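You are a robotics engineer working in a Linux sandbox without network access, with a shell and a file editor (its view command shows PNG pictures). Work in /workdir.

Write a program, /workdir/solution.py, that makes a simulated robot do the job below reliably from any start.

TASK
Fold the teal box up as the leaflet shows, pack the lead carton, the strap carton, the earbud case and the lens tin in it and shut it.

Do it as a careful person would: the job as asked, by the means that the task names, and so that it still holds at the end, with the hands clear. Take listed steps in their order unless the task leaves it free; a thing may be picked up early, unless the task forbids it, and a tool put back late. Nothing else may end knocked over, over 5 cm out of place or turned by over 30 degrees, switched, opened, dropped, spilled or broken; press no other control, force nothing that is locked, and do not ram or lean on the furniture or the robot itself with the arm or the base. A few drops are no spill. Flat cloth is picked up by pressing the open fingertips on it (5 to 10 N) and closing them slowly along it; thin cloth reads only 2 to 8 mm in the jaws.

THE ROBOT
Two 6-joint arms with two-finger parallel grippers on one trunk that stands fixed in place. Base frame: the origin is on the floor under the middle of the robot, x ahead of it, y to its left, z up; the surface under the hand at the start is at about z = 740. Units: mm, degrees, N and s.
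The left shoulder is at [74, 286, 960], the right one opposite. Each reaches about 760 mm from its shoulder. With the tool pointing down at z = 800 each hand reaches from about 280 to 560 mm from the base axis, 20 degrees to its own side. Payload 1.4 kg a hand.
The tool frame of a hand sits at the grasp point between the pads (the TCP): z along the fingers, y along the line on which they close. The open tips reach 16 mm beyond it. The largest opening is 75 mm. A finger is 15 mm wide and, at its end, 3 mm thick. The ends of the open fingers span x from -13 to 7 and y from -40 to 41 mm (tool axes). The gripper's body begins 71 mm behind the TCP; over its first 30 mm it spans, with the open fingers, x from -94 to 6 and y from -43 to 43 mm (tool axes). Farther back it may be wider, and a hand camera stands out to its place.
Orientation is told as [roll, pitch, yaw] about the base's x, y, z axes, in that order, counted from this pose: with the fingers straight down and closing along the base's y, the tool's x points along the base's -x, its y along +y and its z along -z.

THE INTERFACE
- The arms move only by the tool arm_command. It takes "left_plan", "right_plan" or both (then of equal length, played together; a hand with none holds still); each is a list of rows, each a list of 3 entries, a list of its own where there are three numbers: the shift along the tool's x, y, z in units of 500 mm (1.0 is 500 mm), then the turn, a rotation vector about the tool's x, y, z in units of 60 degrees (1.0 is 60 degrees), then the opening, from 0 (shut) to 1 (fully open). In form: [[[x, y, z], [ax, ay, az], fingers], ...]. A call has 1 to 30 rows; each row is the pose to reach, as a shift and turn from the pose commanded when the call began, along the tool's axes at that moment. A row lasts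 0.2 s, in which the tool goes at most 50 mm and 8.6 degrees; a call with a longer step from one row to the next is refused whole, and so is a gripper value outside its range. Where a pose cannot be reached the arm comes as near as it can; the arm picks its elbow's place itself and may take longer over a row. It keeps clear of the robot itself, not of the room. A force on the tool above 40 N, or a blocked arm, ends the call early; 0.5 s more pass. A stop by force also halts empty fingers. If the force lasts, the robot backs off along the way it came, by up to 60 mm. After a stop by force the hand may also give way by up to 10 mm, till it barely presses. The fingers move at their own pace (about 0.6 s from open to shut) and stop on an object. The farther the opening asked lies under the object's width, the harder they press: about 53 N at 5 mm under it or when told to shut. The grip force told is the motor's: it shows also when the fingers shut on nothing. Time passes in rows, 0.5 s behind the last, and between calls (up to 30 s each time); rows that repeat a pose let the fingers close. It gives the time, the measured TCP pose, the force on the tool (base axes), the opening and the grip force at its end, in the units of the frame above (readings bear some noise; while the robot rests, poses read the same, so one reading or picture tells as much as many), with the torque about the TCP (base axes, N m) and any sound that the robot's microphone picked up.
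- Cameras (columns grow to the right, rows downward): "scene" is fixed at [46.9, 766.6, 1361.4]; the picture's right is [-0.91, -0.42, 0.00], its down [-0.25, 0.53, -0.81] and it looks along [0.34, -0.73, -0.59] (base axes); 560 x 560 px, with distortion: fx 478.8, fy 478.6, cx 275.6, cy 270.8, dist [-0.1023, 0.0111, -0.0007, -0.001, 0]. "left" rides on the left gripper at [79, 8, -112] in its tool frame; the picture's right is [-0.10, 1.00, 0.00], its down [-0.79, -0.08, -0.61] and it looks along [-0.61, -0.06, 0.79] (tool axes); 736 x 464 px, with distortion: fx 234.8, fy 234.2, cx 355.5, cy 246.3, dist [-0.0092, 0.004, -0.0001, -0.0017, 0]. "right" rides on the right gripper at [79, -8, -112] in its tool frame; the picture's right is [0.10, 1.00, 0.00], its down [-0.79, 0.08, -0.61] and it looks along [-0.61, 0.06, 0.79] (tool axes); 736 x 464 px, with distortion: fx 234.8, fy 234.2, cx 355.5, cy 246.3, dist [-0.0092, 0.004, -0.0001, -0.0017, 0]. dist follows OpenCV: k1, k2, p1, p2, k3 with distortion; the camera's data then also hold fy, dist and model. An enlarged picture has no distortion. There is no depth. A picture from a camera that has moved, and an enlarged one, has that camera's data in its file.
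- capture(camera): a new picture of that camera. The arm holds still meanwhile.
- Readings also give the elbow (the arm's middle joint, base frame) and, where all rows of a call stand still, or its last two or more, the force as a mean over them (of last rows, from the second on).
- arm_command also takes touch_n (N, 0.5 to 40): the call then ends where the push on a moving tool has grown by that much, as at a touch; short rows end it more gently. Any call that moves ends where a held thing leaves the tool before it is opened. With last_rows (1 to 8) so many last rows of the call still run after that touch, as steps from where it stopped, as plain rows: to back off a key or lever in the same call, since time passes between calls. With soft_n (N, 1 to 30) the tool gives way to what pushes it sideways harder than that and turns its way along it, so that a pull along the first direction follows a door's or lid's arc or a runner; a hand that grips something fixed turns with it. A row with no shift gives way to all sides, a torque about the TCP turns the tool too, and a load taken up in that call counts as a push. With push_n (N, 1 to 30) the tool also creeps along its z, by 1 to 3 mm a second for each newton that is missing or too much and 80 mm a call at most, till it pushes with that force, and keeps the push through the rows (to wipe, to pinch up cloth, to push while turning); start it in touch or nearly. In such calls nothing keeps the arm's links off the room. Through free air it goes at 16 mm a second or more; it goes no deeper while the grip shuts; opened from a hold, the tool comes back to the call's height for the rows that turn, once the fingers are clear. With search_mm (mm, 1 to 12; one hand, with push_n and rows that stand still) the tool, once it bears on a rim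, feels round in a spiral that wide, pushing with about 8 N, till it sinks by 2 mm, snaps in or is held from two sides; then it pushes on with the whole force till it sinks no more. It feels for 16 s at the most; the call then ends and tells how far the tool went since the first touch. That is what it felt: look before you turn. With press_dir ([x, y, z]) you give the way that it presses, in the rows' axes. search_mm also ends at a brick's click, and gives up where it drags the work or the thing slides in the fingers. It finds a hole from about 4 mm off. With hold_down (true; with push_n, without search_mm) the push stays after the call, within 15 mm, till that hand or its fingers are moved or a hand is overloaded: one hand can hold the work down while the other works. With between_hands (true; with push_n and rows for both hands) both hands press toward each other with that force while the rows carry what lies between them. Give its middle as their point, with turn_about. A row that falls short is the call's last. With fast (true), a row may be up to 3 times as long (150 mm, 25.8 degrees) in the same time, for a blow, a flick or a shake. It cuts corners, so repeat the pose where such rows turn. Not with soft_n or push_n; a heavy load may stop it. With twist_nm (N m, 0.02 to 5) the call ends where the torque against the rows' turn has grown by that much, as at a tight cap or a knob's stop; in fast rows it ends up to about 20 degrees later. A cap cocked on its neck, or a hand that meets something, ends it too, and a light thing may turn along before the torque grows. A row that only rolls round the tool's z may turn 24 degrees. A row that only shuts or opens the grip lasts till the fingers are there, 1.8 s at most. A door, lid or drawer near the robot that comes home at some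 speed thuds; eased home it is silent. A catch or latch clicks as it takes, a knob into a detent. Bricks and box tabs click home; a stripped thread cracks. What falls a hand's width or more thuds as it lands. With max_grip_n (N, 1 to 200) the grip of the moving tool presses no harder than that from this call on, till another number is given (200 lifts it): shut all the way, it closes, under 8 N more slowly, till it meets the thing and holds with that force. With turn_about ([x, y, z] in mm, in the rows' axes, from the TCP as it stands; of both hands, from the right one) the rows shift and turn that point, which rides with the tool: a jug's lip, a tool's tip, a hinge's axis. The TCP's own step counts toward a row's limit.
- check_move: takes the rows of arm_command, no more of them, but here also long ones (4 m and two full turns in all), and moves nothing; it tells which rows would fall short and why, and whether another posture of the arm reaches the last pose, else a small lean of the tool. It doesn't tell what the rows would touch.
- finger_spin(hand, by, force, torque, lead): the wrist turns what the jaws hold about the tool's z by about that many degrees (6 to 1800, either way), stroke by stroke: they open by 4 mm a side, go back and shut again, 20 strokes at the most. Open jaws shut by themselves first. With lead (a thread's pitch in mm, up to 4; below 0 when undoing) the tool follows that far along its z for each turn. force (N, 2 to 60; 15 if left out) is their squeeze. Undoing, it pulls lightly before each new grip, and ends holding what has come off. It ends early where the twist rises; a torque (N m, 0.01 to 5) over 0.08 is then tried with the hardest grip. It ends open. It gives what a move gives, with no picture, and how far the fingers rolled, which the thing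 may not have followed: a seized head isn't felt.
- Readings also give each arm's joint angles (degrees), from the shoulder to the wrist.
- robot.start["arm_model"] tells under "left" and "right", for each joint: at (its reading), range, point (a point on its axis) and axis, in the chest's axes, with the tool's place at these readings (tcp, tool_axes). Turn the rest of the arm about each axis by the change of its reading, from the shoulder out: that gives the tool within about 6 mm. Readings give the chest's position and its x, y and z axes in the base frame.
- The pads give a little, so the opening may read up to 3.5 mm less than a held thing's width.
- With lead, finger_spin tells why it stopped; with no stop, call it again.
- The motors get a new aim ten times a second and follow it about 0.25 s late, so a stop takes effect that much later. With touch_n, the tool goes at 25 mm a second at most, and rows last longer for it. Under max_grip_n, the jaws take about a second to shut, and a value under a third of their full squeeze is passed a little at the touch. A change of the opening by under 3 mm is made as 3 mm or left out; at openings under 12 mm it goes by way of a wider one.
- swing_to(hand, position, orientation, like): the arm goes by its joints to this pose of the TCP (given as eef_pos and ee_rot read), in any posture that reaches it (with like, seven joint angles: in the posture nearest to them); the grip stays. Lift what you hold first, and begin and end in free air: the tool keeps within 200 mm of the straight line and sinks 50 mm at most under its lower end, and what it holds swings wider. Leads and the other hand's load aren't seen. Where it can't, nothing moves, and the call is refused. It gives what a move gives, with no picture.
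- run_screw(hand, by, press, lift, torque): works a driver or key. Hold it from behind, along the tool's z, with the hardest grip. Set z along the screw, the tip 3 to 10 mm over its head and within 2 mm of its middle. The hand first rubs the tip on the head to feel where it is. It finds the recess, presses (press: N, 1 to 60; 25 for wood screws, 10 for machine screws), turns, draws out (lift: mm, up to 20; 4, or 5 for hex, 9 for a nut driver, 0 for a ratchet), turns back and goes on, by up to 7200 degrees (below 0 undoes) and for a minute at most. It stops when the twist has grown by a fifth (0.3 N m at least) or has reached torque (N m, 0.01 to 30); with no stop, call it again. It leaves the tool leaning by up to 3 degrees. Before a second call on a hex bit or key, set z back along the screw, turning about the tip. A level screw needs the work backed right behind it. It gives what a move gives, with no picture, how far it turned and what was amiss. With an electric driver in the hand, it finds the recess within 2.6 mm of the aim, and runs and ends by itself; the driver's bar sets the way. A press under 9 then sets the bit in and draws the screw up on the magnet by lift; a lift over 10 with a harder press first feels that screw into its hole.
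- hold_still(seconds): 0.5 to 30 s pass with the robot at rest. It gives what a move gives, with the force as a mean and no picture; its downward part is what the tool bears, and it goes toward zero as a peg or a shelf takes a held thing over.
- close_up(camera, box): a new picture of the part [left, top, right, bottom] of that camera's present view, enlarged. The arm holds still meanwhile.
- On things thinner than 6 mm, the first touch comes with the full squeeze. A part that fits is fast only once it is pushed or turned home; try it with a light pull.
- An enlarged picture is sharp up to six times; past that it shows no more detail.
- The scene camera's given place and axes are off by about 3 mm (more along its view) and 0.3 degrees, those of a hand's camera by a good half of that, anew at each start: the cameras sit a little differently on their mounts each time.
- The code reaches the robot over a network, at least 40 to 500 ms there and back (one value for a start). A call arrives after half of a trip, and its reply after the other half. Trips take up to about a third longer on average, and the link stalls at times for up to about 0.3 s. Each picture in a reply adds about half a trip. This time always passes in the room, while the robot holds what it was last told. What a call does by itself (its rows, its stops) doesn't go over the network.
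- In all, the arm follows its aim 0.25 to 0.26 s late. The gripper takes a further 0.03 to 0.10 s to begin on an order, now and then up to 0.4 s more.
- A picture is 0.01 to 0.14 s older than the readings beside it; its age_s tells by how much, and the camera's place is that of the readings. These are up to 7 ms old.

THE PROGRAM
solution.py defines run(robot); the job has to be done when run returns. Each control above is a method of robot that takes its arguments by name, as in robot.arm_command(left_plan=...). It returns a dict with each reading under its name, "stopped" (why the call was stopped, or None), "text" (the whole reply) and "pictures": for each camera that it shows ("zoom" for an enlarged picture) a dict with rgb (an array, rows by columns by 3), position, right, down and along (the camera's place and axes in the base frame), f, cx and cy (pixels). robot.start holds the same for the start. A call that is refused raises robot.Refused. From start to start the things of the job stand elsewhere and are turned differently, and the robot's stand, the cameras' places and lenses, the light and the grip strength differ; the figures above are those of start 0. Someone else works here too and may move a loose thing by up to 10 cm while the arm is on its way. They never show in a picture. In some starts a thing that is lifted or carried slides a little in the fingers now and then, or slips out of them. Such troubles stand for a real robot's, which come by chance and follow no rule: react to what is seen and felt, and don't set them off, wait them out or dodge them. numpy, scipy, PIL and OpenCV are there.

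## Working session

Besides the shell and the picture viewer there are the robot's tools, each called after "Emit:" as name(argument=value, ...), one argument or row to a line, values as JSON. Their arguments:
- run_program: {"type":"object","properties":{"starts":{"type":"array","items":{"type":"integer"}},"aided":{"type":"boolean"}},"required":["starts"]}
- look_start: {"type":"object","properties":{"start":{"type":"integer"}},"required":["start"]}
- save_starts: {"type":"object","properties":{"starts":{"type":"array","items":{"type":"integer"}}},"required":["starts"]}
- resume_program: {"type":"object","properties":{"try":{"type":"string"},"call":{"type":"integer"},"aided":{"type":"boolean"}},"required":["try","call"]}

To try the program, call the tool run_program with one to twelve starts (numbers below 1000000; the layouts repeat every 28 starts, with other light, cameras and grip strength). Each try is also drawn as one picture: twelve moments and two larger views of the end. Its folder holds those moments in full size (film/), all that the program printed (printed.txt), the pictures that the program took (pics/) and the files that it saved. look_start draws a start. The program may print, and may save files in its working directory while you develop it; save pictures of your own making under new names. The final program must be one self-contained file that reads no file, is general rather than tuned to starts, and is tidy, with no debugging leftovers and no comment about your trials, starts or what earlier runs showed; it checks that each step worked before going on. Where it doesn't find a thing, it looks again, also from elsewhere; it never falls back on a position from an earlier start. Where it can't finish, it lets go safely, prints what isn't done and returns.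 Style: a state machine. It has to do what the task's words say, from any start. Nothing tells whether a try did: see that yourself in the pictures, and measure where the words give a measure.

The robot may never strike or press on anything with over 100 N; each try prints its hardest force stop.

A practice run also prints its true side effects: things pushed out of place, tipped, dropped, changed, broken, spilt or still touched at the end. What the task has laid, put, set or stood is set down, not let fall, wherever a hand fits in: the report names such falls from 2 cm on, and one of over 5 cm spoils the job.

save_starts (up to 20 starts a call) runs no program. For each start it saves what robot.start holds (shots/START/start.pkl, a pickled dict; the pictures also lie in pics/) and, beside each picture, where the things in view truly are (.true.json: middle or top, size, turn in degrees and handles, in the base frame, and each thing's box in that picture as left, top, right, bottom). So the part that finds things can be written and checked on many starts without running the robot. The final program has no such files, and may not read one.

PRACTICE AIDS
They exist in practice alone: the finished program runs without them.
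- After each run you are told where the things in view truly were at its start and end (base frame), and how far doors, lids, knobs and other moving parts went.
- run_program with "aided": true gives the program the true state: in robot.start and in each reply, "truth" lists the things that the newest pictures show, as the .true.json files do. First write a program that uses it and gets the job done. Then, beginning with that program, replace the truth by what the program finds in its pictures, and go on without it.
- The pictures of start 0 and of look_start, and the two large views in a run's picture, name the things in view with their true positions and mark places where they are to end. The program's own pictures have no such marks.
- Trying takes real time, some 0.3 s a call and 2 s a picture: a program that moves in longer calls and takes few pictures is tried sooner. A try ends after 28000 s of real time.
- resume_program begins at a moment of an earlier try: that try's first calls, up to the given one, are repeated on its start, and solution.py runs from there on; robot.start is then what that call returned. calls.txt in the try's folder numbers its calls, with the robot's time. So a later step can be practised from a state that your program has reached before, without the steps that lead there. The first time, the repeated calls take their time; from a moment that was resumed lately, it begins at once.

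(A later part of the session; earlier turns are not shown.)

```bash
cd /workdir && cat src/a_geom.py src/b_arms.py
```

```text
from collections import Counter, namedtuple
from functools import cache
from itertools import product

import cv2
import numpy as np
from scipy.ndimage import map_coordinates
from scipy.optimize import least_squares
from scipy.spatial.transform import Rotation

TABLE_Z = 740.0
U, V, W = np.eye(3)
ZERO = np.zeros(3)
TOOL_DOWN = np.diag([-1.0, 1.0, -1.0])
HANDS = ("left", "right")


class Trouble(Exception):
    """A step cannot be done or did not work."""


# ---------------------------------------------------------------- geometry

def vec(*values):
    return np.array(values, float)


def unit(a):
    return a / np.linalg.norm(a)


def sin(deg):
    return np.sin(np.radians(deg))


def cos(deg):
    return np.cos(np.radians(deg))


def wrap(deg, period=360.0):
    return (deg + period / 2) % period - period / 2


def from_rotvec(deg):
    return cv2.Rodrigues(np.radians(np.asarray(deg, float)))[0]


def to_rotvec(R):
    return np.degrees(Rotation.from_matrix(R).as_rotvec())


def turn(axis, deg):
    return from_rotvec(unit(np.asarray(axis, float)) * deg)


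def heading(direction):
    return np.degrees(np.arctan2(direction[1], direction[0]))


def tool(yaw, pitch=0.0, roll=0.0):
    """Tool axes for the angles in which the robot reads its orientation."""
    return turn(W, yaw) @ turn(V, pitch) @ turn(U, roll) @ TOOL_DOWN


class Frame:
    """A rigid placement: local coordinates to outer ones."""

    def __init__(self, R=np.eye(3), t=ZERO):
        self.R, self.t = np.array(R, float), np.array(t, float)

    def __call__(self, points):
        return np.asarray(points, float) @ self.R.T + self.t

    def __matmul__(self, other):
        return Frame(self.R @ other.R, self(other.t))

    def inverse(self):
        return Frame(self.R.T, -self.R.T @ self.t)

    @staticmethod
    def about(point, R):
        return Frame(R, point - R @ point)

    @staticmethod
    def on_table(x, y, yaw):
        return Frame(turn(W, yaw), (x, y, TABLE_Z))

    @property
    def yaw(self):
        return heading(self.R[:, 0])

    def laid_flat(self):
        return Frame.on_table(*self.t[:2], self.yaw)


WORLD = Frame()


def apart(a, b):
    """Distance and angle between two frames."""
    return np.linalg.norm(b.t - a.t), np.linalg.norm(to_rotvec(b.R @ a.R.T))


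def between(a, b, share):
    return Frame(from_rotvec(share * to_rotvec(b.R @ a.R.T)) @ a.R, a.t + share * (b.t - a.t))


# -------------------------------------------------------------------- arms

JOINTS = [0, 1, 3, 4, 5, 6]                       # the readings that belong to moving joints
JOINT_PLAY = vec(0.27, 1.05, 0.8, 0.78, 0.78, 0.75)  # degrees by which friction holds a joint back
JOINT_SAG = vec(0.0, 0.1, 0.17, 0.05, 0.1, 0.0)
JOINT_STIFFNESS = vec(80, 80, 80, 11, 11, 11)     # N m / rad
STRAIGHT_ELBOW = 30.0
SPARE = vec(5, 5, 26, 6, 6, 6)                    # joint travel that a plan leaves unused
MOST_BEND = vec(105, 23)                          # mm and degrees by which a command may lead the tool
HULL = vec((0, 0, 0), (79, 0, -112), (-60, 0, -90), (0, 0, -185))   # TCP, camera, gripper, wrist
STAND = vec(205, 180, 230, 200)                   # how near in x these may come to the robot's stand
PARKED = vec(42, -15, 60, 0, 90, 0)               # high up, out of the scene camera's view
TIP = 16.0                                        # fingertips beyond the TCP
OPEN = 75.0

# A way point: the middle between the fingertips, the tool axes, the opening, the force that the
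# hand is to exert and its point of attack seen from that middle. None keeps the last value.
At = namedtuple("At", "tip R gap push lever", defaults=(None, None, None, None, ZERO))


class Chain:
    """Kinematics of one arm, from the model that the robot tells."""

    def __init__(self, model, chest):
        self.zero = np.array(model["at"])[JOINTS]
        self.offsets = np.zeros(6)      # by which the joints truly stand beyond their readings
        self.low, self.high = np.array(model["range"], float)[JOINTS].T
        self.low[2] = STRAIGHT_ELBOW
        self.points = chest(np.array(model["point"])[JOINTS])
        self.axes = np.array([unit(chest.R @ a) for a in np.array(model["axis"])[JOINTS]])
        axes = Rotation.from_matrix(np.array(model["tool_axes"]).T).as_matrix()
        self.tcp = chest @ Frame(axes, model["tcp"])

    def forward(self, q):
        """The TCP's frame, and each joint's point and axis."""
        R, t, points, axes = np.eye(3), ZERO, [], []
        for point, axis, angle in zip(self.points, self.axes, q + self.offsets - self.zero):
            points.append(R @ point + t)
            axes.append(R @ axis)
            Q = from_rotvec(axis * angle)
            R, t = R @ Q, t + R @ (point - Q @ point)
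        return Frame(R, t) @ self.tcp, np.array(points), np.array(axes)

    def as_read(self, q):
        """The TCP's frame as the robot itself reckons it."""
        return self.forward(q - self.offsets)[0]

    def bend(self, q, load):
        """By how much the command has to lead the joints, for the fingertips to exert a load."""
        tcp, points, axes = self.forward(q)
        torque = np.cross(axes, (tcp(W * TIP) - points) / 1000) @ load[:3] + axes @ load[3:]
        bend = np.degrees(torque / JOINT_STIFFNESS)
        return bend / max(1.0, *(apart(tcp, self.forward(q + bend)[0]) / MOST_BEND))

    def inverse(self, goal, q, margin=1.0):
        """Joint angles near q for a TCP frame, and how far they miss it."""
        for _ in range(30):
            tcp, points, axes = self.forward(q)
            miss = np.r_[goal.t - tcp.t, np.radians(to_rotvec(goal.R @ tcp.R.T)) * 200]
            if np.linalg.norm(miss) < 0.1:
                break
            J = np.vstack([np.cross(axes, tcp.t - points).T, axes.T * 200])
            step = np.degrees(np.linalg.solve(J.T @ J + 25 * np.eye(6), J.T @ miss))
            q = np.clip(q + step * min(1, 20 / np.abs(step).max()), self.low + margin, self.high - np.minimum(margin, 6))
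        return q, np.linalg.norm(miss)

    def solve(self, goal, margin=1.0):
        """Like inverse, from the usual elbow-up posture."""
        shoulder = self.points[0]
        bearing = heading(goal.t - shoulder)
        roll = wrap(heading(goal.R[:, 1]) - 90 - bearing)
        mirror = np.sign(shoulder[1])
        return self.inverse(goal, vec(-mirror * bearing, 40, 95, 35, 90, np.clip(mirror * roll, -110, 110)), margin)


class Arm:
    """One arm: what it is meant to do, what it was told, and what it reads."""

    def __init__(self, name, reading):
        self.name = name
        chest = Frame(np.array(reading["chest axes"]).T, reading["chest position"])
        self.chain = Chain(reading["arm_model"][name], chest)
        self.gap = OPEN
        self.read(reading)
        self.told = self.reading
        self.start_over()

    def read(self, reading):
        roll, pitch, yaw = reading[self.name + "_ee_rot"]
        self.reading = Frame(tool(yaw, pitch, roll), reading[self.name + "_eef_pos"])
        self.joints = np.array(reading[self.name + "_joint angles"])[JOINTS]
        self.force = np.array(reading[self.name + "_wrist_force"])
        self.opening = reading[self.name + "_finger_gap"]
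        self.squeeze = reading[self.name + "_finger_force"]

    def start_over(self):
        self.aim = self.joints
        self.sense, self.trim, self.load = np.zeros(6), np.zeros(6), np.zeros(6)

    def correction(self):
        """What turns a pose that the robot tells for this hand into the true one."""
        return self.chain.forward(self.joints)[0] @ self.chain.as_read(self.joints).inverse()

    def tip_in(self, frame):
        """The frame of the fingertips' middle, as measured, in the given frame."""
        return frame.inverse() @ self.correction() @ self.reading @ Frame(t=W * TIP)

    def aim_in(self, frame):
        return frame.inverse() @ self.chain.forward(self.aim)[0] @ Frame(t=W * TIP)

    @staticmethod
    def tcp_for(frame, tip, R):
        return frame @ Frame(R, tip - TIP * R[:, 2])

    @staticmethod
    def load_for(frame, at):
        return np.r_[frame.R @ at.push, frame.R @ np.cross(at.lever, at.push) / 1000]

    def row(self, q, load, gap):
        """The pose to tell so that the soft, sticky joints come to q and exert the load."""
        self.sense = np.clip(self.sense + (q - self.aim) / 0.12, -1, 1)
        self.aim, self.load, self.gap = q, load, gap
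        told = q + JOINT_PLAY * self.sense - JOINT_SAG + self.trim + self.chain.bend(q, load)
        return self.chain.as_read(np.clip(told, self.chain.low + 0.5, self.chain.high - 0.5)), gap

    def stations(self, frame, way):
        """Fingertip frame, load and opening: now and at each way point."""
        result = [(self.aim_in(frame), self.load, self.gap)]
        for at in way:
            now, load, gap = result[-1]
            if at.push is not None:
                load = self.load_for(frame, at)
            result.append((Frame(now.R if at.R is None else at.R, now.t if at.tip is None else at.tip),
                           load, gap if at.gap is None else at.gap))
        return result

    def along(self, frame, stations, counts):
        """Joint angles, loads and openings for straight lines between the stations."""
        q, steps = self.aim, []
        for (now, load, gap), (goal, new_load, new_gap), count in zip(stations, stations[1:], counts):
            for s in np.arange(1, count + 1) / count:
                tip = between(now, goal, s)
                q, miss = self.chain.inverse(self.tcp_for(frame, tip.t, tip.R), q)
                if miss > 6:
                    raise Trouble(f"the {self.name} hand cannot reach {frame(tip.t).round()}")
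                steps.append((q, load + s * (new_load - load), gap + s * (new_gap - gap) if new_gap else 0.0))
        return steps

    def reaches(self, frame, way):
        """Whether all way points are in reach, clear of the stand and with some joint travel to spare."""
        for at in way:
            goal = self.tcp_for(frame, at.tip, at.R)
            if not self.clear(goal):
                return False
            q, miss = self.chain.solve(goal, SPARE)
            if at.push is not None:
                goal = self.chain.forward(q + self.chain.bend(q, self.load_for(frame, at)))[0]
            if miss > 1 or not self.clear(goal):
                return False
        return True

    @staticmethod
    def clear(tcp):
        x, _, z = tcp(HULL).T
        return (x + 0.4 * np.maximum(812 - z, 0) > STAND).all()

    def across(self, frame, at):
        """The same for a swing by the joints, through free air."""
        goal = self.tcp_for(frame, at.tip, at.R)
        q, miss = self.chain.solve(goal)
        if miss > 6:
            raise Trouble(f"the {self.name} hand cannot reach {goal.t.round()}")
        return self.by_joints(q, self.gap if at.gap is None else at.gap)

    def by_joints(self, q, gap):
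        count = int(np.ceil(max(np.abs(q - self.aim) / vec(4, 4, 4, 6, 6, 7)) + 1e-6))
        return [(self.aim + s * (q - self.aim), np.zeros(6), gap) for s in np.arange(1, count + 1) / count]


class Arms:
    """Sends the motions of both arms and takes their pictures."""

    def __init__(self, robot):
        self.robot = robot
        self.left, self.right = (Arm(name, robot.start) for name in HANDS)
        self.scene_correction = WORLD
        self.clicks = 0

    def call(self, control, **arguments):
        try:
            reply = getattr(self.robot, control)(**arguments)
        except self.robot.Refused as refusal:
            raise Trouble(f"the robot refused: {refusal}") from None
        if "left_eef_pos" in reply:
            self.left.read(reply)
            self.right.read(reply)
        self.clicks += str(reply.get("heard")).count("click")
        return reply

    def move(self, frame, ways, speed=20.0, spin=6.0, **options):
        """Lead the arms of the dict through their way points, in step; speeds are per row."""
        stations = {arm: arm.stations(frame, way) for arm, way in ways.items()}
        counts = np.ones(max(map(len, ways.values())), int)
        for own in stations.values():
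            for k, ((now, load, _), (goal, new_load, _)) in enumerate(zip(own, own[1:])):
                shift, swing = apart(now, goal)
                rows = max(shift / speed, swing / spin, np.linalg.norm((new_load - load)[:3]) / 5)
                counts[k] = max(counts[k], np.ceil(rows - 1e-3))
        self.play({arm: arm.along(frame, own, counts) for arm, own in stations.items()}, **options)

    def swing(self, frame, goals):
        self.play({arm: arm.across(frame, at) for arm, at in goals.items()})

    def settle(self, arm):
        """Take out what the joints' friction has left of a move."""
        miss = arm.aim - arm.joints
        off = np.abs(miss) > vec(0.12, 0.12, 0.15, 0.35, 0.35, 0.6)
        if off.any():
            onward = off & (miss * arm.sense > 0.9 * np.abs(miss))
            arm.trim = np.where(onward, miss, 0.0)
            arm.sense = np.where(off, np.sign(miss), arm.sense)
            self.play({arm: [(arm.aim, arm.load, arm.gap)] * 2})
            arm.trim = np.zeros(6)

    def play(self, steps, **options):
        rows = self.short_rows({arm: [arm.row(*step) for step in own] for arm, own in self.eased(steps).items()})
        for first in range(0, len(rows), 30):
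            part, plans = rows[first:first + 30], {}
            for arm in steps:
                back = arm.told.inverse()
                plans[arm.name + "_plan"] = [[(back(pose.t) / 500).tolist(), (to_rotvec(back.R @ pose.R) / 60).tolist(),
                                              float(np.clip(gap / OPEN, 0, 1))]
                                             for pose, gap in (row[arm] for row in part)]
            reply = self.call("arm_command", **plans, **options)
            why = reply["stopped"] or next((line for line in reply["text"].splitlines() if "out of reach" in line), None)
            for arm in steps:
                arm.told = arm.reading if why else part[-1][arm][0]
            if why:
                raise Trouble(f"a move ended early: {why}")

    def anchor(self, arm):
        """Tell the arm its pose outright, so that both agree on it after a move that ended early."""
        roll, pitch, yaw = Rotation.from_matrix(arm.told.R @ TOOL_DOWN).as_euler("xyz", degrees=True)
        self.call("swing_to", hand=arm.name, position=arm.told.t.tolist(), orientation=[roll, pitch, yaw])

    @staticmethod
    def eased(steps):
        """The steps, divided where a stretched arm would move its joints fast under a load."""
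        last, result = {arm: (arm.aim, arm.load) for arm in steps}, {arm: [] for arm in steps}
        for k in range(max(map(len, steps.values()))):
            goal = {arm: own[min(k, len(own) - 1)] for arm, own in steps.items()}
            count = 1 + int(max(np.abs(q - last[arm][0])[1:3].max() / np.interp(q[2], (60, 100), (1.0, 3.5))
                                * (np.linalg.norm(load[:3]) > 8) for arm, (q, load, _) in goal.items()))
            for arm, (q, load, gap) in goal.items():
                result[arm] += [(q + s * (last[arm][0] - q), load + s * (last[arm][1] - load), gap)
                                for s in np.arange(count)[::-1] / count]
                last[arm] = q, load
        return result

    @staticmethod
    def short_rows(poses):
        """Rows for all arms together, none longer than the robot takes them."""
        last, rows = {arm: arm.told for arm in poses}, []
        for k in range(max(map(len, poses.values()))):
            goal = {arm: own[min(k, len(own) - 1)] for arm, own in poses.items()}
            count = int(np.max([vec(*apart(last[arm], goal[arm][0])) / (48, 8.4) for arm in poses])) + 1
            rows += [{arm: (between(last[arm], pose, s), gap) for arm, (pose, gap) in goal.items()}
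                     for s in np.arange(1, count + 1) / count]
            last = {arm: pose for arm, (pose, _) in goal.items()}
        return rows

    def picture(self, camera, box=None):
        if box is None:
            picture = Picture(self.call("capture", camera=camera)["pictures"][camera])
        else:
            picture = Picture(self.call("close_up", camera=camera, box=[float(b) for b in box])["pictures"]["zoom"])
        picture.camera = (getattr(self, camera).correction() if camera in HANDS else self.scene_correction) @ picture.camera
        return picture
```

```bash
cd /workdir && cat src/c_sight.py
```

```text
# ----------------------------------------------------------------- pictures

class Picture:
    """A picture with its camera."""

    def __init__(self, data):
        self.rgb = data["rgb"]
        self.height, self.width = self.rgb.shape[:2]
        self.camera = Frame(np.array([data["right"], data["down"], data["along"]]).T, data["position"])
        self.focal = vec(data["f"], data.get("fy", data["f"]))
        self.centre = vec(data["cx"], data["cy"])
        self.dist = np.array(data.get("dist", np.zeros(5)), float)
        smooth = cv2.GaussianBlur(self.rgb.astype(np.float32), (0, 0), 0.6)
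        self.teal = (smooth[..., 1:].mean(-1) - smooth[..., 0]) / (smooth.mean(-1) + 12)
        grey = (np.abs(self.teal - 0.04) < 0.19) & (smooth.mean(-1) < 95)
        self.veil = cv2.morphologyEx(grey.astype(np.float32), cv2.MORPH_OPEN, np.ones((5, 5)))     # the grippers

    def project(self, points):
        local = (np.asarray(points, float) - self.camera.t) @ self.camera.R
        depth = np.maximum(local[..., 2], 1.0)
        x, y = local[..., 0] / depth, local[..., 1] / depth
        k1, k2, p1, p2, k3 = self.dist
        r2 = x * x + y * y
        k = 1 + k1 * r2 + k2 * r2 ** 2 + k3 * r2 ** 3
        bent = np.stack([x * k + 2 * p1 * x * y + p2 * (r2 + 2 * x * x),
                         y * k + p1 * (r2 + 2 * y * y) + 2 * p2 * x * y], -1)
        return np.where((r2 < 4)[..., None], bent * self.focal + self.centre, -1e4)

    def rays(self, pixels):
        K = np.array([[self.focal[0], 0, self.centre[0]], [0, self.focal[1], self.centre[1]], [0, 0, 1]])
        flat = cv2.undistortPoints(np.asarray(pixels, float).reshape(-1, 1, 2), K, self.dist)[:, 0]
        return np.c_[flat, np.ones(len(flat))] @ self.camera.R.T

    def holds(self, pixels, border=3):
        x, y = pixels[..., 0], pixels[..., 1]
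        return (x > border) & (x < self.width - border) & (y > border) & (y < self.height - border)

    def tints(self):
        """Masks of the colours that matter, judged against the wood of the table."""
        r, g, b = np.log(cv2.GaussianBlur(self.rgb.astype(np.float32), (0, 0), 0.8) + 2).transpose(2, 0, 1)
        wood = (np.abs(r - g - 0.32) < 0.22) & (np.abs(b - g + 0.45) < 0.25) & (g > 3.8)
        red, blue, level = (c - np.median(c[wood] if wood.any() else c) for c in (r - g, b - g, g))
        grey = (blue > 0.16) & (np.abs(red + 0.26) < 0.18)
        return {"yellow": (blue < -0.35) & (np.abs(red + 0.05) < 0.25) & (level > -1.2),
                "pink": (blue > 0.2) & (red > -0.04) & (level > -1.2), "pale": grey & (level > -0.4),
                "robot": (blue > 0.1) & (red > -0.5) & (level <= -0.4), "wood": wood}

    def from_above(self, plane, reach):
        """A function that maps a mask of the picture on a plane, with a cell for each millimetre."""
        x, y = np.meshgrid(np.arange(-reach[0], reach[0]), np.arange(-reach[1], reach[1]))
        pixels = np.float32(self.project(plane(np.stack([x, y, 0 * x], -1))))
        return lambda mask, outside=0: cv2.remap(np.float32(mask), pixels, None, cv2.INTER_LINEAR, borderValue=outside) > 0.5

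    @staticmethod
    def sample(image, pixels):
        return map_coordinates(image, [pixels[..., 1], pixels[..., 0]], order=1, mode="nearest")


def climb(merit, start, steps):
    """A summit of the merit near the start, and its height; the steps are halved three times."""
    best, height = np.array(start, float), merit(*start)
    for scale in (1, 0.5, 0.25, 0.125):
        risen = True
        while risen:
            risen = False
            for step in np.r_[np.diag(steps), -np.diag(steps)] * scale:
                found = merit(*(best + step))
                if found > height:
                    best, height, risen = best + step, found, True
    return best, height


def hull_of(points):
    return cv2.convexHull(np.float32(points)[:, :2].copy())[:, 0]


def depth_in(points, point):
    """How far a point lies within the hull of the points, seen from above; below 0 outside of it."""
    return cv2.pointPolygonTest(hull_of(points), (float(point[0]), float(point[1])), True)


def filled(shape, *polygons):
    canvas = np.zeros(shape, np.uint8)
    for polygon in polygons:
        cv2.fillPoly(canvas, [np.round(np.clip(polygon, -2000, 2000) * 8).astype(np.int32)], 1, shift=3)
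    return canvas > 0


# ------------------------------------------------------------------ the box
# Box frame: u across the blank, v towards the lid, w up from the table; origin under the
# middle of the bottom. Panels are given as they lie in the flat blank.

CARD = 2.7


class Panel:
    def __init__(self, parent, hinge, outward, outline, creases, holes=()):
        self.parent, self.outward = parent, outward
        self.hinge = vec(*hinge, CARD / 2)
        self.axis = np.cross(outward, W)
        self.outline = np.array(outline, float)
        self.length = ((self.outline - hinge) @ outward[:2]).max()
        rim = np.array(self.rim_of(self.outline, creases, 1)
                       + [point for hole in holes for point in self.rim_of(np.array(hole), (), -1)])
        self.rim, self.normals, self.on_crease = rim[:, :3], rim[:, 3:6], rim[:, 6] > 0
        self.corner = self.outline.min(0) - 2
        self.mask = np.zeros(((self.outline.max(0) - self.corner + 2) * 2).astype(int)[::-1], np.uint8)
        cv2.fillPoly(self.mask, [np.round((np.array(line) - self.corner) * 2).astype(np.int32)
                                 for line in (outline, *holes)], 1)

    @staticmethod
    def rim_of(line, creases, side):
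        ends = np.roll(line, -1, 0)
        side = side * np.sign((line[:, 0] * ends[:, 1] - line[:, 1] * ends[:, 0]).sum())
        rim = []
        for index, (a, b) in enumerate(zip(line, ends)):
            size = np.linalg.norm(b - a)
            along = (b - a) / size
            rim += [(*(a + along * s), CARD / 2, side * along[1], -side * along[0], 0, index in creases)
                    for s in np.arange(2.5, size - 2.5, 4.0)]
        return rim

    def covers(self, points):
        cell = np.round((points[..., :2] - self.corner) * 2).astype(int)
        return self.mask[np.clip(cell[..., 1], 0, self.mask.shape[0] - 1),
                         np.clip(cell[..., 0], 0, self.mask.shape[1] - 1)] > 0


def blank_panels():
    def both(half):
        return half + [(-u, v) for u, v in half[::-1]]

    slots = [[(s * 34.7, -73.5), (s * 71.3, -73.5), (s * 71.3, -69), (s * 34.7, -69)] for s in (-1, 1)]
    panels = {
        "bottom": Panel(None, (0, 0), V, both([(96.6, -76.7), (96.6, 76.6)]), (0, 1, 2, 3), slots),
        "front": Panel("bottom", (0, -76.7), -V, both([(97, -76.7), (97, -129.7)]), (1, 3)),
        "top": Panel("front", (0, -129.7), -V, both([(93.2, -129.7), (93.2, -136.3)]), (1, 3)),
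        "inner": Panel("top", (0, -136.3), -V, both([(93, -136.3), (90.3, -187.5), (70, -187.5), (68, -190.5),
                                                    (37, -190.5), (35.5, -187.5)]), (11,)),
        "back": Panel("bottom", (0, 76.6), V, both([(96, 76.6), (96, 129.7)]), (1, 3)),
        "lid": Panel("back", (0, 129.7), V, both([(92.3, 129.7), (92.3, 272.6)]), (0, 1, 2, 3)),
        "flap": Panel("lid", (0, 272.6), V, both([(86.5, 272.6), (75, 314.5)]), (3,)),
    }
    wing = [(92.3, 135), (98, 136.5), (108.5, 141), (118.5, 151), (127.5, 165), (136.3, 183), (136.3, 245.7),
            (92.3, 263)]
    ear = [(98.7, 73.3), (146.7, 73.3), (146.7, 114), (136.8, 132.6), (98.7, 132.6)]
    for s, side in ((-1, "left"), (1, "right")):
        panels[f"{side} side"] = Panel("bottom", (s * 96.6, 0), s * U, [
            (s * 96.6, -73.3), (s * 148.5, -73.3), (s * 148.5, 73.3), (s * 96.6, 73.3)], (0, 2, 3))
        panels[f"{side} wing"] = Panel("lid", (s * 92.3, 210), s * U, [(s * u, v) for u, v in wing], (7,))
        for e, end in ((-1, "front"), (1, "back")):
            panels[f"{side} {end} ear"] = Panel(f"{side} side", (s * 122, e * 73.3), e * V,
                                                [(s * u, e * v) for u, v in ear], (0,))
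    return panels


PANELS = blank_panels()
HINGES = [name for name in PANELS if name != "bottom"]
LOCKED = {"front": 90, "top": 83, "inner": 97, "left side": 90, "right side": 90, "left front ear": 90, "right front ear": 90}
UPRIGHT = 82.0          # a front wall that stands so steeply by itself is held by its tabs
RIM_PANEL = np.concatenate([[k] * len(p.rim) for k, p in enumerate(PANELS.values())])
RIM_CREASE = np.concatenate([p.on_crease for p in PANELS.values()])


def panel_frames(pose, angles):
    """For each panel, where its points in the flat blank have got to."""
    frames = {"bottom": pose}
    for name in HINGES:
        panel = PANELS[name]
        frames[name] = frames[panel.parent] @ Frame.about(panel.hinge, turn(panel.axis, angles[name]))
    return frames


def card_in_the_way(frames, eye, points):
    """Per panel and point: where the ray from the eye meets the panel, 1 being the point itself."""
    hits = np.full((len(PANELS), len(points)), np.inf)
    for k, (name, panel) in enumerate(PANELS.items()):
        back = frames[name].inverse()
        start = back(eye)
        ray = back(points) - start
        share = (CARD / 2 - start[2]) / np.where(np.abs(ray[:, 2]) < 1e-6, 1e-6, ray[:, 2])
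        met = (share > 0) & (share < 50)
        met[met] = panel.covers(start + share[met, None] * ray[met])
        hits[k, met] = share[met]
    return hits


Rim = namedtuple("Rim", "points pixels across panel")


def visible_rim(picture, frames):
    """The points of the card's rim at which the picture should change from teal to something else."""
    eye = picture.camera.t
    points, normals, faces = [], [], []
    for name, panel in PANELS.items():
        frame = frames[name]
        face = frame.R[:, 2] * np.sign((eye - frame(panel.hinge)) @ frame.R[:, 2])
        points.append(frame(panel.rim) + face * CARD / 2)
        normals.append(panel.normals @ frame.R.T)
        faces.append(np.tile(face, (len(panel.rim), 1)))
    points, normals, faces = map(np.concatenate, (points, normals, faces))
    sight = eye - points
    distance = np.linalg.norm(sight, axis=1)
    sight /= distance[:, None]
    pixels = picture.project(points)
    tangent = picture.project(points + np.cross(faces, normals)) - pixels
    across = tangent[:, ::-1] * (1, -1) / (np.linalg.norm(tangent, axis=1)[:, None] + 1e-9)
    stretch = ((picture.project(points + normals) - pixels) * across).sum(1)
    across *= np.sign(stretch)[:, None]
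    scale = picture.focal[0] / distance
    facing, cut = (faces * sight).sum(1), (normals * sight).sum(1)
    beyond = points + normals * np.clip(1.6 / (np.abs(stretch) + 1e-6), 1.2, 12)[:, None] - faces * CARD / 2
    hits = card_in_the_way(frames, eye, np.r_[points - normals - faces * CARD / 2, beyond])
    hits[RIM_PANEL, np.arange(len(points))] = np.inf
    hidden, behind = hits.min(0).reshape(2, -1)
    shows_cut = ~RIM_CREASE & (cut * CARD * scale > 1.2) & (behind > 1.01)
    seen = picture.holds(pixels) & (hidden > 0.995)
    own = seen & (facing > np.where(RIM_CREASE, 0.01, 0.1)) & (np.isinf(behind) | shows_cut)
    other = seen & shows_cut & np.isfinite(behind) & (cut * CARD * scale > 2.5)
    far_side = points[other] - faces[other] * CARD
    return Rim(np.r_[points[own], far_side], np.r_[pixels[own], picture.project(far_side)],
               np.r_[across[own], -across[other]], np.r_[RIM_PANEL[own], RIM_PANEL[other]])


def find_edges(picture, rim, reach):
    """For each rim point, the offset in pixels to the nearest place where the teal ends, or nan."""
    offsets = np.arange(-reach - 3, reach + 4.01, 0.5)
    pixels = rim.pixels[:, None] + rim.across[:, None] * offsets[:, None]
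    profile = picture.sample(picture.teal, pixels)
    drop = profile[:, 4:-8] - profile[:, 8:-4]
    before, at, after = drop[:, :-2], drop[:, 1:-1], drop[:, 2:]
    veiled = picture.sample(picture.veil, pixels[:, 13:-1]) > 0.5
    edge = (at >= before) & (at > after) & (at > 0.15) & (profile[:, 3:-11] > 0.25) & ~veiled
    places = offsets[7:-7]
    nearest = np.where(edge, np.abs(places), np.inf).argmin(1)
    pick = np.arange(len(nearest)), nearest
    curve = np.minimum(before[pick] - 2 * at[pick] + after[pick], -1e-6)
    return np.where(edge[pick], places[nearest] + 0.25 * (before[pick] - after[pick]) / curve, np.nan)


def unveiled(picture, rim):
    """Which rim points are not behind the robot."""
    inside, outside = rim.pixels - 2 * rim.across, rim.pixels + 3 * rim.across
    return (np.abs(picture.sample(picture.teal, inside) - 0.07) > 0.2) & (picture.sample(picture.veil, outside) < 0.5)


def moved_by(name):
    """Which panels turn with a hinge."""
    def below(panel):
        return panel is not None and (panel == name or below(PANELS[panel].parent))
    return np.array([below(panel) for panel in PANELS])


MOVED_BY = {name: moved_by(name) for name in HINGES}
Fit = namedtuple("Fit", "pose angles matched share")
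ROUGH = (25, 25, 6, 2, 2, 8)            # doubts about the box's pose, in mm and degrees
ON_TABLE = (15, 15, 2, 0.7, 0.7, 6)


def fit_box(picture, guess, doubt, pose, angles, loose, ignore, reaches):
    """Fit the box's pose, within some doubt of a guess, and the loose hinges' angles to the edges in a picture."""
    angles, first = dict(angles), dict(angles)
    ignored = np.any([MOVED_BY[name] for name in ignore] + [np.zeros(len(PANELS), bool)], 0)
    for reach in reaches:
        for _ in range(2):
            frames = panel_frames(pose, angles)
            rim = visible_rim(picture, frames)
            rim = Rim(*(part[~ignored[rim.panel]] for part in rim))
            offsets = find_edges(picture, rim, reach)
            found = ~np.isnan(offsets)
            if found.sum() < 12:
                return Fit(pose, angles, 0, 0.0)
            points, pixels, across, panel = (part[found] for part in rim)
            offsets, middle = offsets[found], points.mean(0)
            motions = [np.tile(axis, (len(points), 1)) for axis in np.eye(3)]
            motions += [np.cross(axis, points - middle) * np.radians(1) for axis in np.eye(3)]
            for name in loose:
                frame, own = frames[name], PANELS[name]
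                motions.append(np.cross(frame.R @ own.axis, points - frame(own.hinge))
                               * np.radians(1) * MOVED_BY[name][panel, None])
            J = np.array([((picture.project(points + 0.1 * m) - pixels) * across).sum(1) * 10 for m in motions]).T
            prior = (reach / np.r_[doubt, np.full(len(loose), 4.0)]) ** 2
            gone = np.r_[middle - guess(pose.inverse()(middle)), to_rotvec(pose.R @ guess.R.T),
                         [angles[name] - first[name] for name in loose]]
            step = np.zeros(len(prior))
            for _ in range(3):
                weight = 1 / (1 + ((offsets - J @ step) / (reach / 4)) ** 2)
                step = np.linalg.solve(J.T @ (J * weight[:, None]) + np.diag(prior),
                                       J.T @ (weight * offsets) - prior * gone)
            pose = Frame(t=step[:3]) @ Frame.about(middle, from_rotvec(step[3:6])) @ pose
            for name, change in zip(loose, step[6:]):
                angles[name] += change
    matched = int((np.abs(offsets) < 1.2).sum())
    return Fit(pose, angles, matched, matched / max(matched, unveiled(picture, rim).sum(), 1))


def spot_checks(picture):
    """Points on rays through a coarse grid of pixels, and how much it counts that card lies on each."""
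    pixels = np.stack(np.meshgrid(np.arange(4, picture.width, 8), np.arange(4, picture.height, 8)), -1).reshape(-1, 2)
    weights = np.where(picture.sample(picture.teal, pixels) > 0.25, 0.5, -0.25 * (1 - picture.sample(picture.veil, pixels)))
    return picture.camera.t + picture.rays(pixels) * 100, weights


def agreement(picture, spots, pose, angles, reach):
    """Points of the card's rim and area that the picture confirms, less those that it refutes."""
    frames = panel_frames(pose, angles)
    rim = visible_rim(picture, frames)
    closeness = np.nan_to_num(1 - (find_edges(picture, rim, reach) / (reach + 1)) ** 2)
    covered = np.isfinite(card_in_the_way(frames, picture.camera.t, spots[0])).any(0)
    return closeness.sum() - 0.5 * ((closeness == 0) & unveiled(picture, rim)).sum() + spots[1] @ covered


def springy(angles):
    """The hinges of panels that neither lie on the table nor are held by the locked front wall."""
    def raised(name):
        return name != "bottom" and (abs(angles[name]) > 5 or raised(PANELS[name].parent))

    return [name for name in HINGES if raised(name) and not (angles["front"] > UPRIGHT and name in LOCKED)]


def measure_box(picture, guess, angles, ranges, doubt=ON_TABLE):
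    """Like fit_box, for hinges of which no more is known than a range of angles."""
    loose = [name for name in springy(angles) if name not in ranges]
    pose = fit_box(picture, guess, doubt, guess, angles, [], ranges, (24, 16)).pose
    pose, angles, *_ = fit_box(picture, guess, doubt, pose, angles, loose, ranges, (12, 8, 5, 3))
    expected, spots = dict(angles), spot_checks(picture)

    def best(names, step, reach):
        def merit(values):
            trial = dict(zip(names, values))
            return (agreement(picture, spots, pose, {**angles, **trial}, reach)
                    - 0.03 * sum(abs(trial[name] - expected[name]) for name in names))
        return zip(names, max(product(*(np.arange(ranges[n][0], ranges[n][1] + 1, step) for n in names)), key=merit))

    for first, second in zip(ranges, list(ranges)[1:]):
        if MOVED_BY[first][list(PANELS).index(second)] and min(np.ptp(ranges[first]), np.ptp(ranges[second])) > 25:
            angles.update(best((first, second), 5.0, 6))
            angles = fit_box(picture, guess, doubt, pose, angles, [first, second], [], (6, 4)).angles
    for name in ranges:
        angles.update(best((name,), 2.0, 3))
    return fit_box(picture, guess, doubt, pose, angles, loose + list(ranges), [], (4, 3, 2))


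def card_outlines(angles):
    return [frame(np.insert(PANELS[name].outline, 2, CARD / 2, 1)) for name, frame in panel_frames(WORLD, angles).items()]


def find_box(picture, angles, ranges, yaws):
    """The pose on the table in which the box best covers the largest patch of teal, and how well it does."""
    teal = cv2.morphologyEx(np.uint8(picture.teal > 0.25), cv2.MORPH_OPEN, np.ones((3, 3)))
    count, labels, stats, _ = cv2.connectedComponentsWithStats(cv2.dilate(teal, np.ones((5, 5))))
    if count < 2:
        return None, 0.0
    teal = ((labels == 1 + stats[1:, 4].argmax()) & (teal > 0))[::2, ::2]
    loose = [name for name in ("front", "back", "lid") if name in ranges]
    limits = np.reshape([ranges[name] for name in loose], (-1, 2)).T
    breaks = np.cumsum([len(panel.outline) for panel in PANELS.values()])[:-1]

    @cache
    def corners(*values):
        return np.concatenate(card_outlines({**angles, **dict(zip(loose, np.clip(values, *limits)))}))

    def likeness(x, y, yaw, *values):
        shown = filled(teal.shape, *np.split(picture.project(Frame.on_table(x, y, yaw)(corners(*values))) / 2, breaks))
        return (shown & teal).sum() / (shown | teal).sum()

    def summit(yaw, values):
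        middle = (corners(*values).min(0) + corners(*values).max(0)) / 2
        x, y, _ = picture.camera.t + ray * (TABLE_Z + middle[2] - picture.camera.t[2]) / ray[2] - turn(W, yaw) @ middle
        return climb(likeness, (x, y, yaw, *values), [12, 12, 8] + [12] * len(loose))

    ray = picture.rays(np.argwhere(teal).mean(0)[::-1] * 2)[0]
    guesses = {tuple(angles[name] for name in loose), *map(tuple, limits)}
    place, merit = max((summit(*start) for start in product(yaws, guesses)), key=lambda top: top[1])
    return Frame.on_table(*place[:3]), merit


# --------------------------------------------------------------- the things

class Thing:
    """A thing to pack; its x runs along its longer side."""

    def __init__(self, length, width, height, rounding, tint):
        self.length, self.width, self.height, self.tint = length, width, height, tint
        self.round = rounding * 2 == width
        self.outline = np.array([(np.sign(cos(corner + 45)) * (length / 2 - rounding) + rounding * cos(corner + arc),
                                  np.sign(sin(corner + 45)) * (width / 2 - rounding) + rounding * sin(corner + arc), 0)
                                 for corner in (0, 90, 180, 270) for arc in (0, 22, 45, 68, 90)])
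        closed = np.r_[self.outline, self.outline[:1]]
        run = np.r_[0, np.cumsum(np.linalg.norm(np.diff(closed, axis=0), axis=1))]
        self.rim = np.array([np.interp(np.linspace(0, run[-1], 60, endpoint=False), run, part) for part in closed.T]).T
        self.normals = np.array([unit(np.cross(along, W)) for along in np.roll(self.rim, -1, 0) - np.roll(self.rim, 1, 0)])


THINGS = {"lead carton": Thing(66, 46, 20, 0, "yellow"), "strap carton": Thing(70, 36, 17, 0, "pink"),
          "earbud case": Thing(58, 38, 21, 11, "pale"), "lens tin": Thing(46, 46, 18, 23, "pale")}
Sighting = namedtuple("Sighting", "pose likeness")


def sightings(picture, thing, floor, reach):
    """Where the picture shows something like the thing, on the floor given and within reach of its origin."""
    view = picture.from_above(floor @ Frame(t=W * thing.height), reach)
    tints = picture.tints()
    own, hidden = view(tints[thing.tint]), view(tints["robot"], outside=1) & ~view(tints[thing.tint])
    own = cv2.morphologyEx(own.astype(np.uint8), cv2.MORPH_CLOSE, np.ones((5, 5)))
    count, labels, stats, middles = cv2.connectedComponentsWithStats(cv2.morphologyEx(own, cv2.MORPH_OPEN, np.ones((9, 9))))
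    eye, found = floor.inverse()(picture.camera.t), []
    for label in range(1, count):
        place, size, area = stats[label, :2], stats[label, 2:4], stats[label, 4]
        if not 0.3 < area / (thing.length * thing.width) < 3.5 or place.min() == 0 or (place + size - 2 * vec(*reach)).max() == 0:
            continue
        corner = np.maximum(middles[label].astype(int) - 75, 0)
        window = np.s_[corner[1]:corner[1] + 150, corner[0]:corner[0] + 150]
        blob = (cv2.dilate((labels[window] == label).astype(np.uint8), np.ones((7, 7))) & own[window]) > 0
        other, shift = (own[window] == 0) & ~hidden[window], vec(*reach) - corner

        def likeness(x, y, yaw):
            top = (thing.outline @ turn(W, yaw).T)[:, :2] + (x, y)
            foot = top + (eye[:2] - top) * thing.height / eye[2]
            face = filled(blob.shape, top + shift)
            whole = filled(blob.shape, hull_of(np.r_[top, foot] + shift))
            shown = face if thing.tint == "pale" else whole
            return (whole & blob).sum() / (blob.sum() + (shown & other).sum() + 0.25 * (shown & hidden[window]).sum())

        first = middles[label] - reach
        (x, y, yaw), merit = max((climb(likeness, (*first, yaw), (6, 6, 10)) for yaw in (0, 60, 120)), key=lambda top: top[1])
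        found.append(Sighting(floor @ Frame(turn(W, yaw), (x, y, 0)), merit))
    return found


def outlined(picture, thing, guess):
    """The pose near the guess at which edges frame the thing, or None; glare does not disturb that."""
    shades = np.log(cv2.GaussianBlur(picture.rgb.astype(np.float32), (0, 0), 0.7) + 8)
    facing = thing.normals @ guess.inverse()(picture.camera.t) > 40
    points, normals = np.r_[thing.rim + W * thing.height, thing.rim[facing]], np.r_[thing.normals, thing.normals[facing]]
    weights = np.where(points[:, 2] > 0, 2, 1)

    def framed(shifts, yaw, band):
        sides = (guess((points + side * normals) @ turn(W, yaw).T + shifts[:, None]) for side in (-band, band))
        inside, outside = (cv2.remap(shades, np.float32(picture.project(side)), None, cv2.INTER_LINEAR) for side in sides)
        return np.average(np.minimum(np.linalg.norm(inside - outside, axis=2) / 0.3, 1), 1, weights)

    shifts, yaws = vec(*product(range(-22, 23, 2), range(-22, 23, 2), [0])), np.arange(-12, 13, 4)
    row, column = np.unravel_index(np.argmax([framed(shifts, yaw, 2) for yaw in yaws]), (len(yaws), len(shifts)))
    (x, y, yaw), merit = climb(lambda x, y, yaw: framed(vec((x, y, 0)), yaw, 1.5)[0], (*shifts[column, :2], yaws[row]), (2, 2, 4))
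    pose = guess @ Frame(turn(W, 0 if thing.round else yaw), (x, y, 0))
    tinted = picture.sample(np.float32(picture.tints()[thing.tint]), picture.project(pose(thing.rim * 0.8 + W * thing.height)))
    note("sight", merit * 100, tinted.mean() * 100, x, y, yaw)
    return pose if merit > 0.6 and tinted.mean() > 0.3 else None
```

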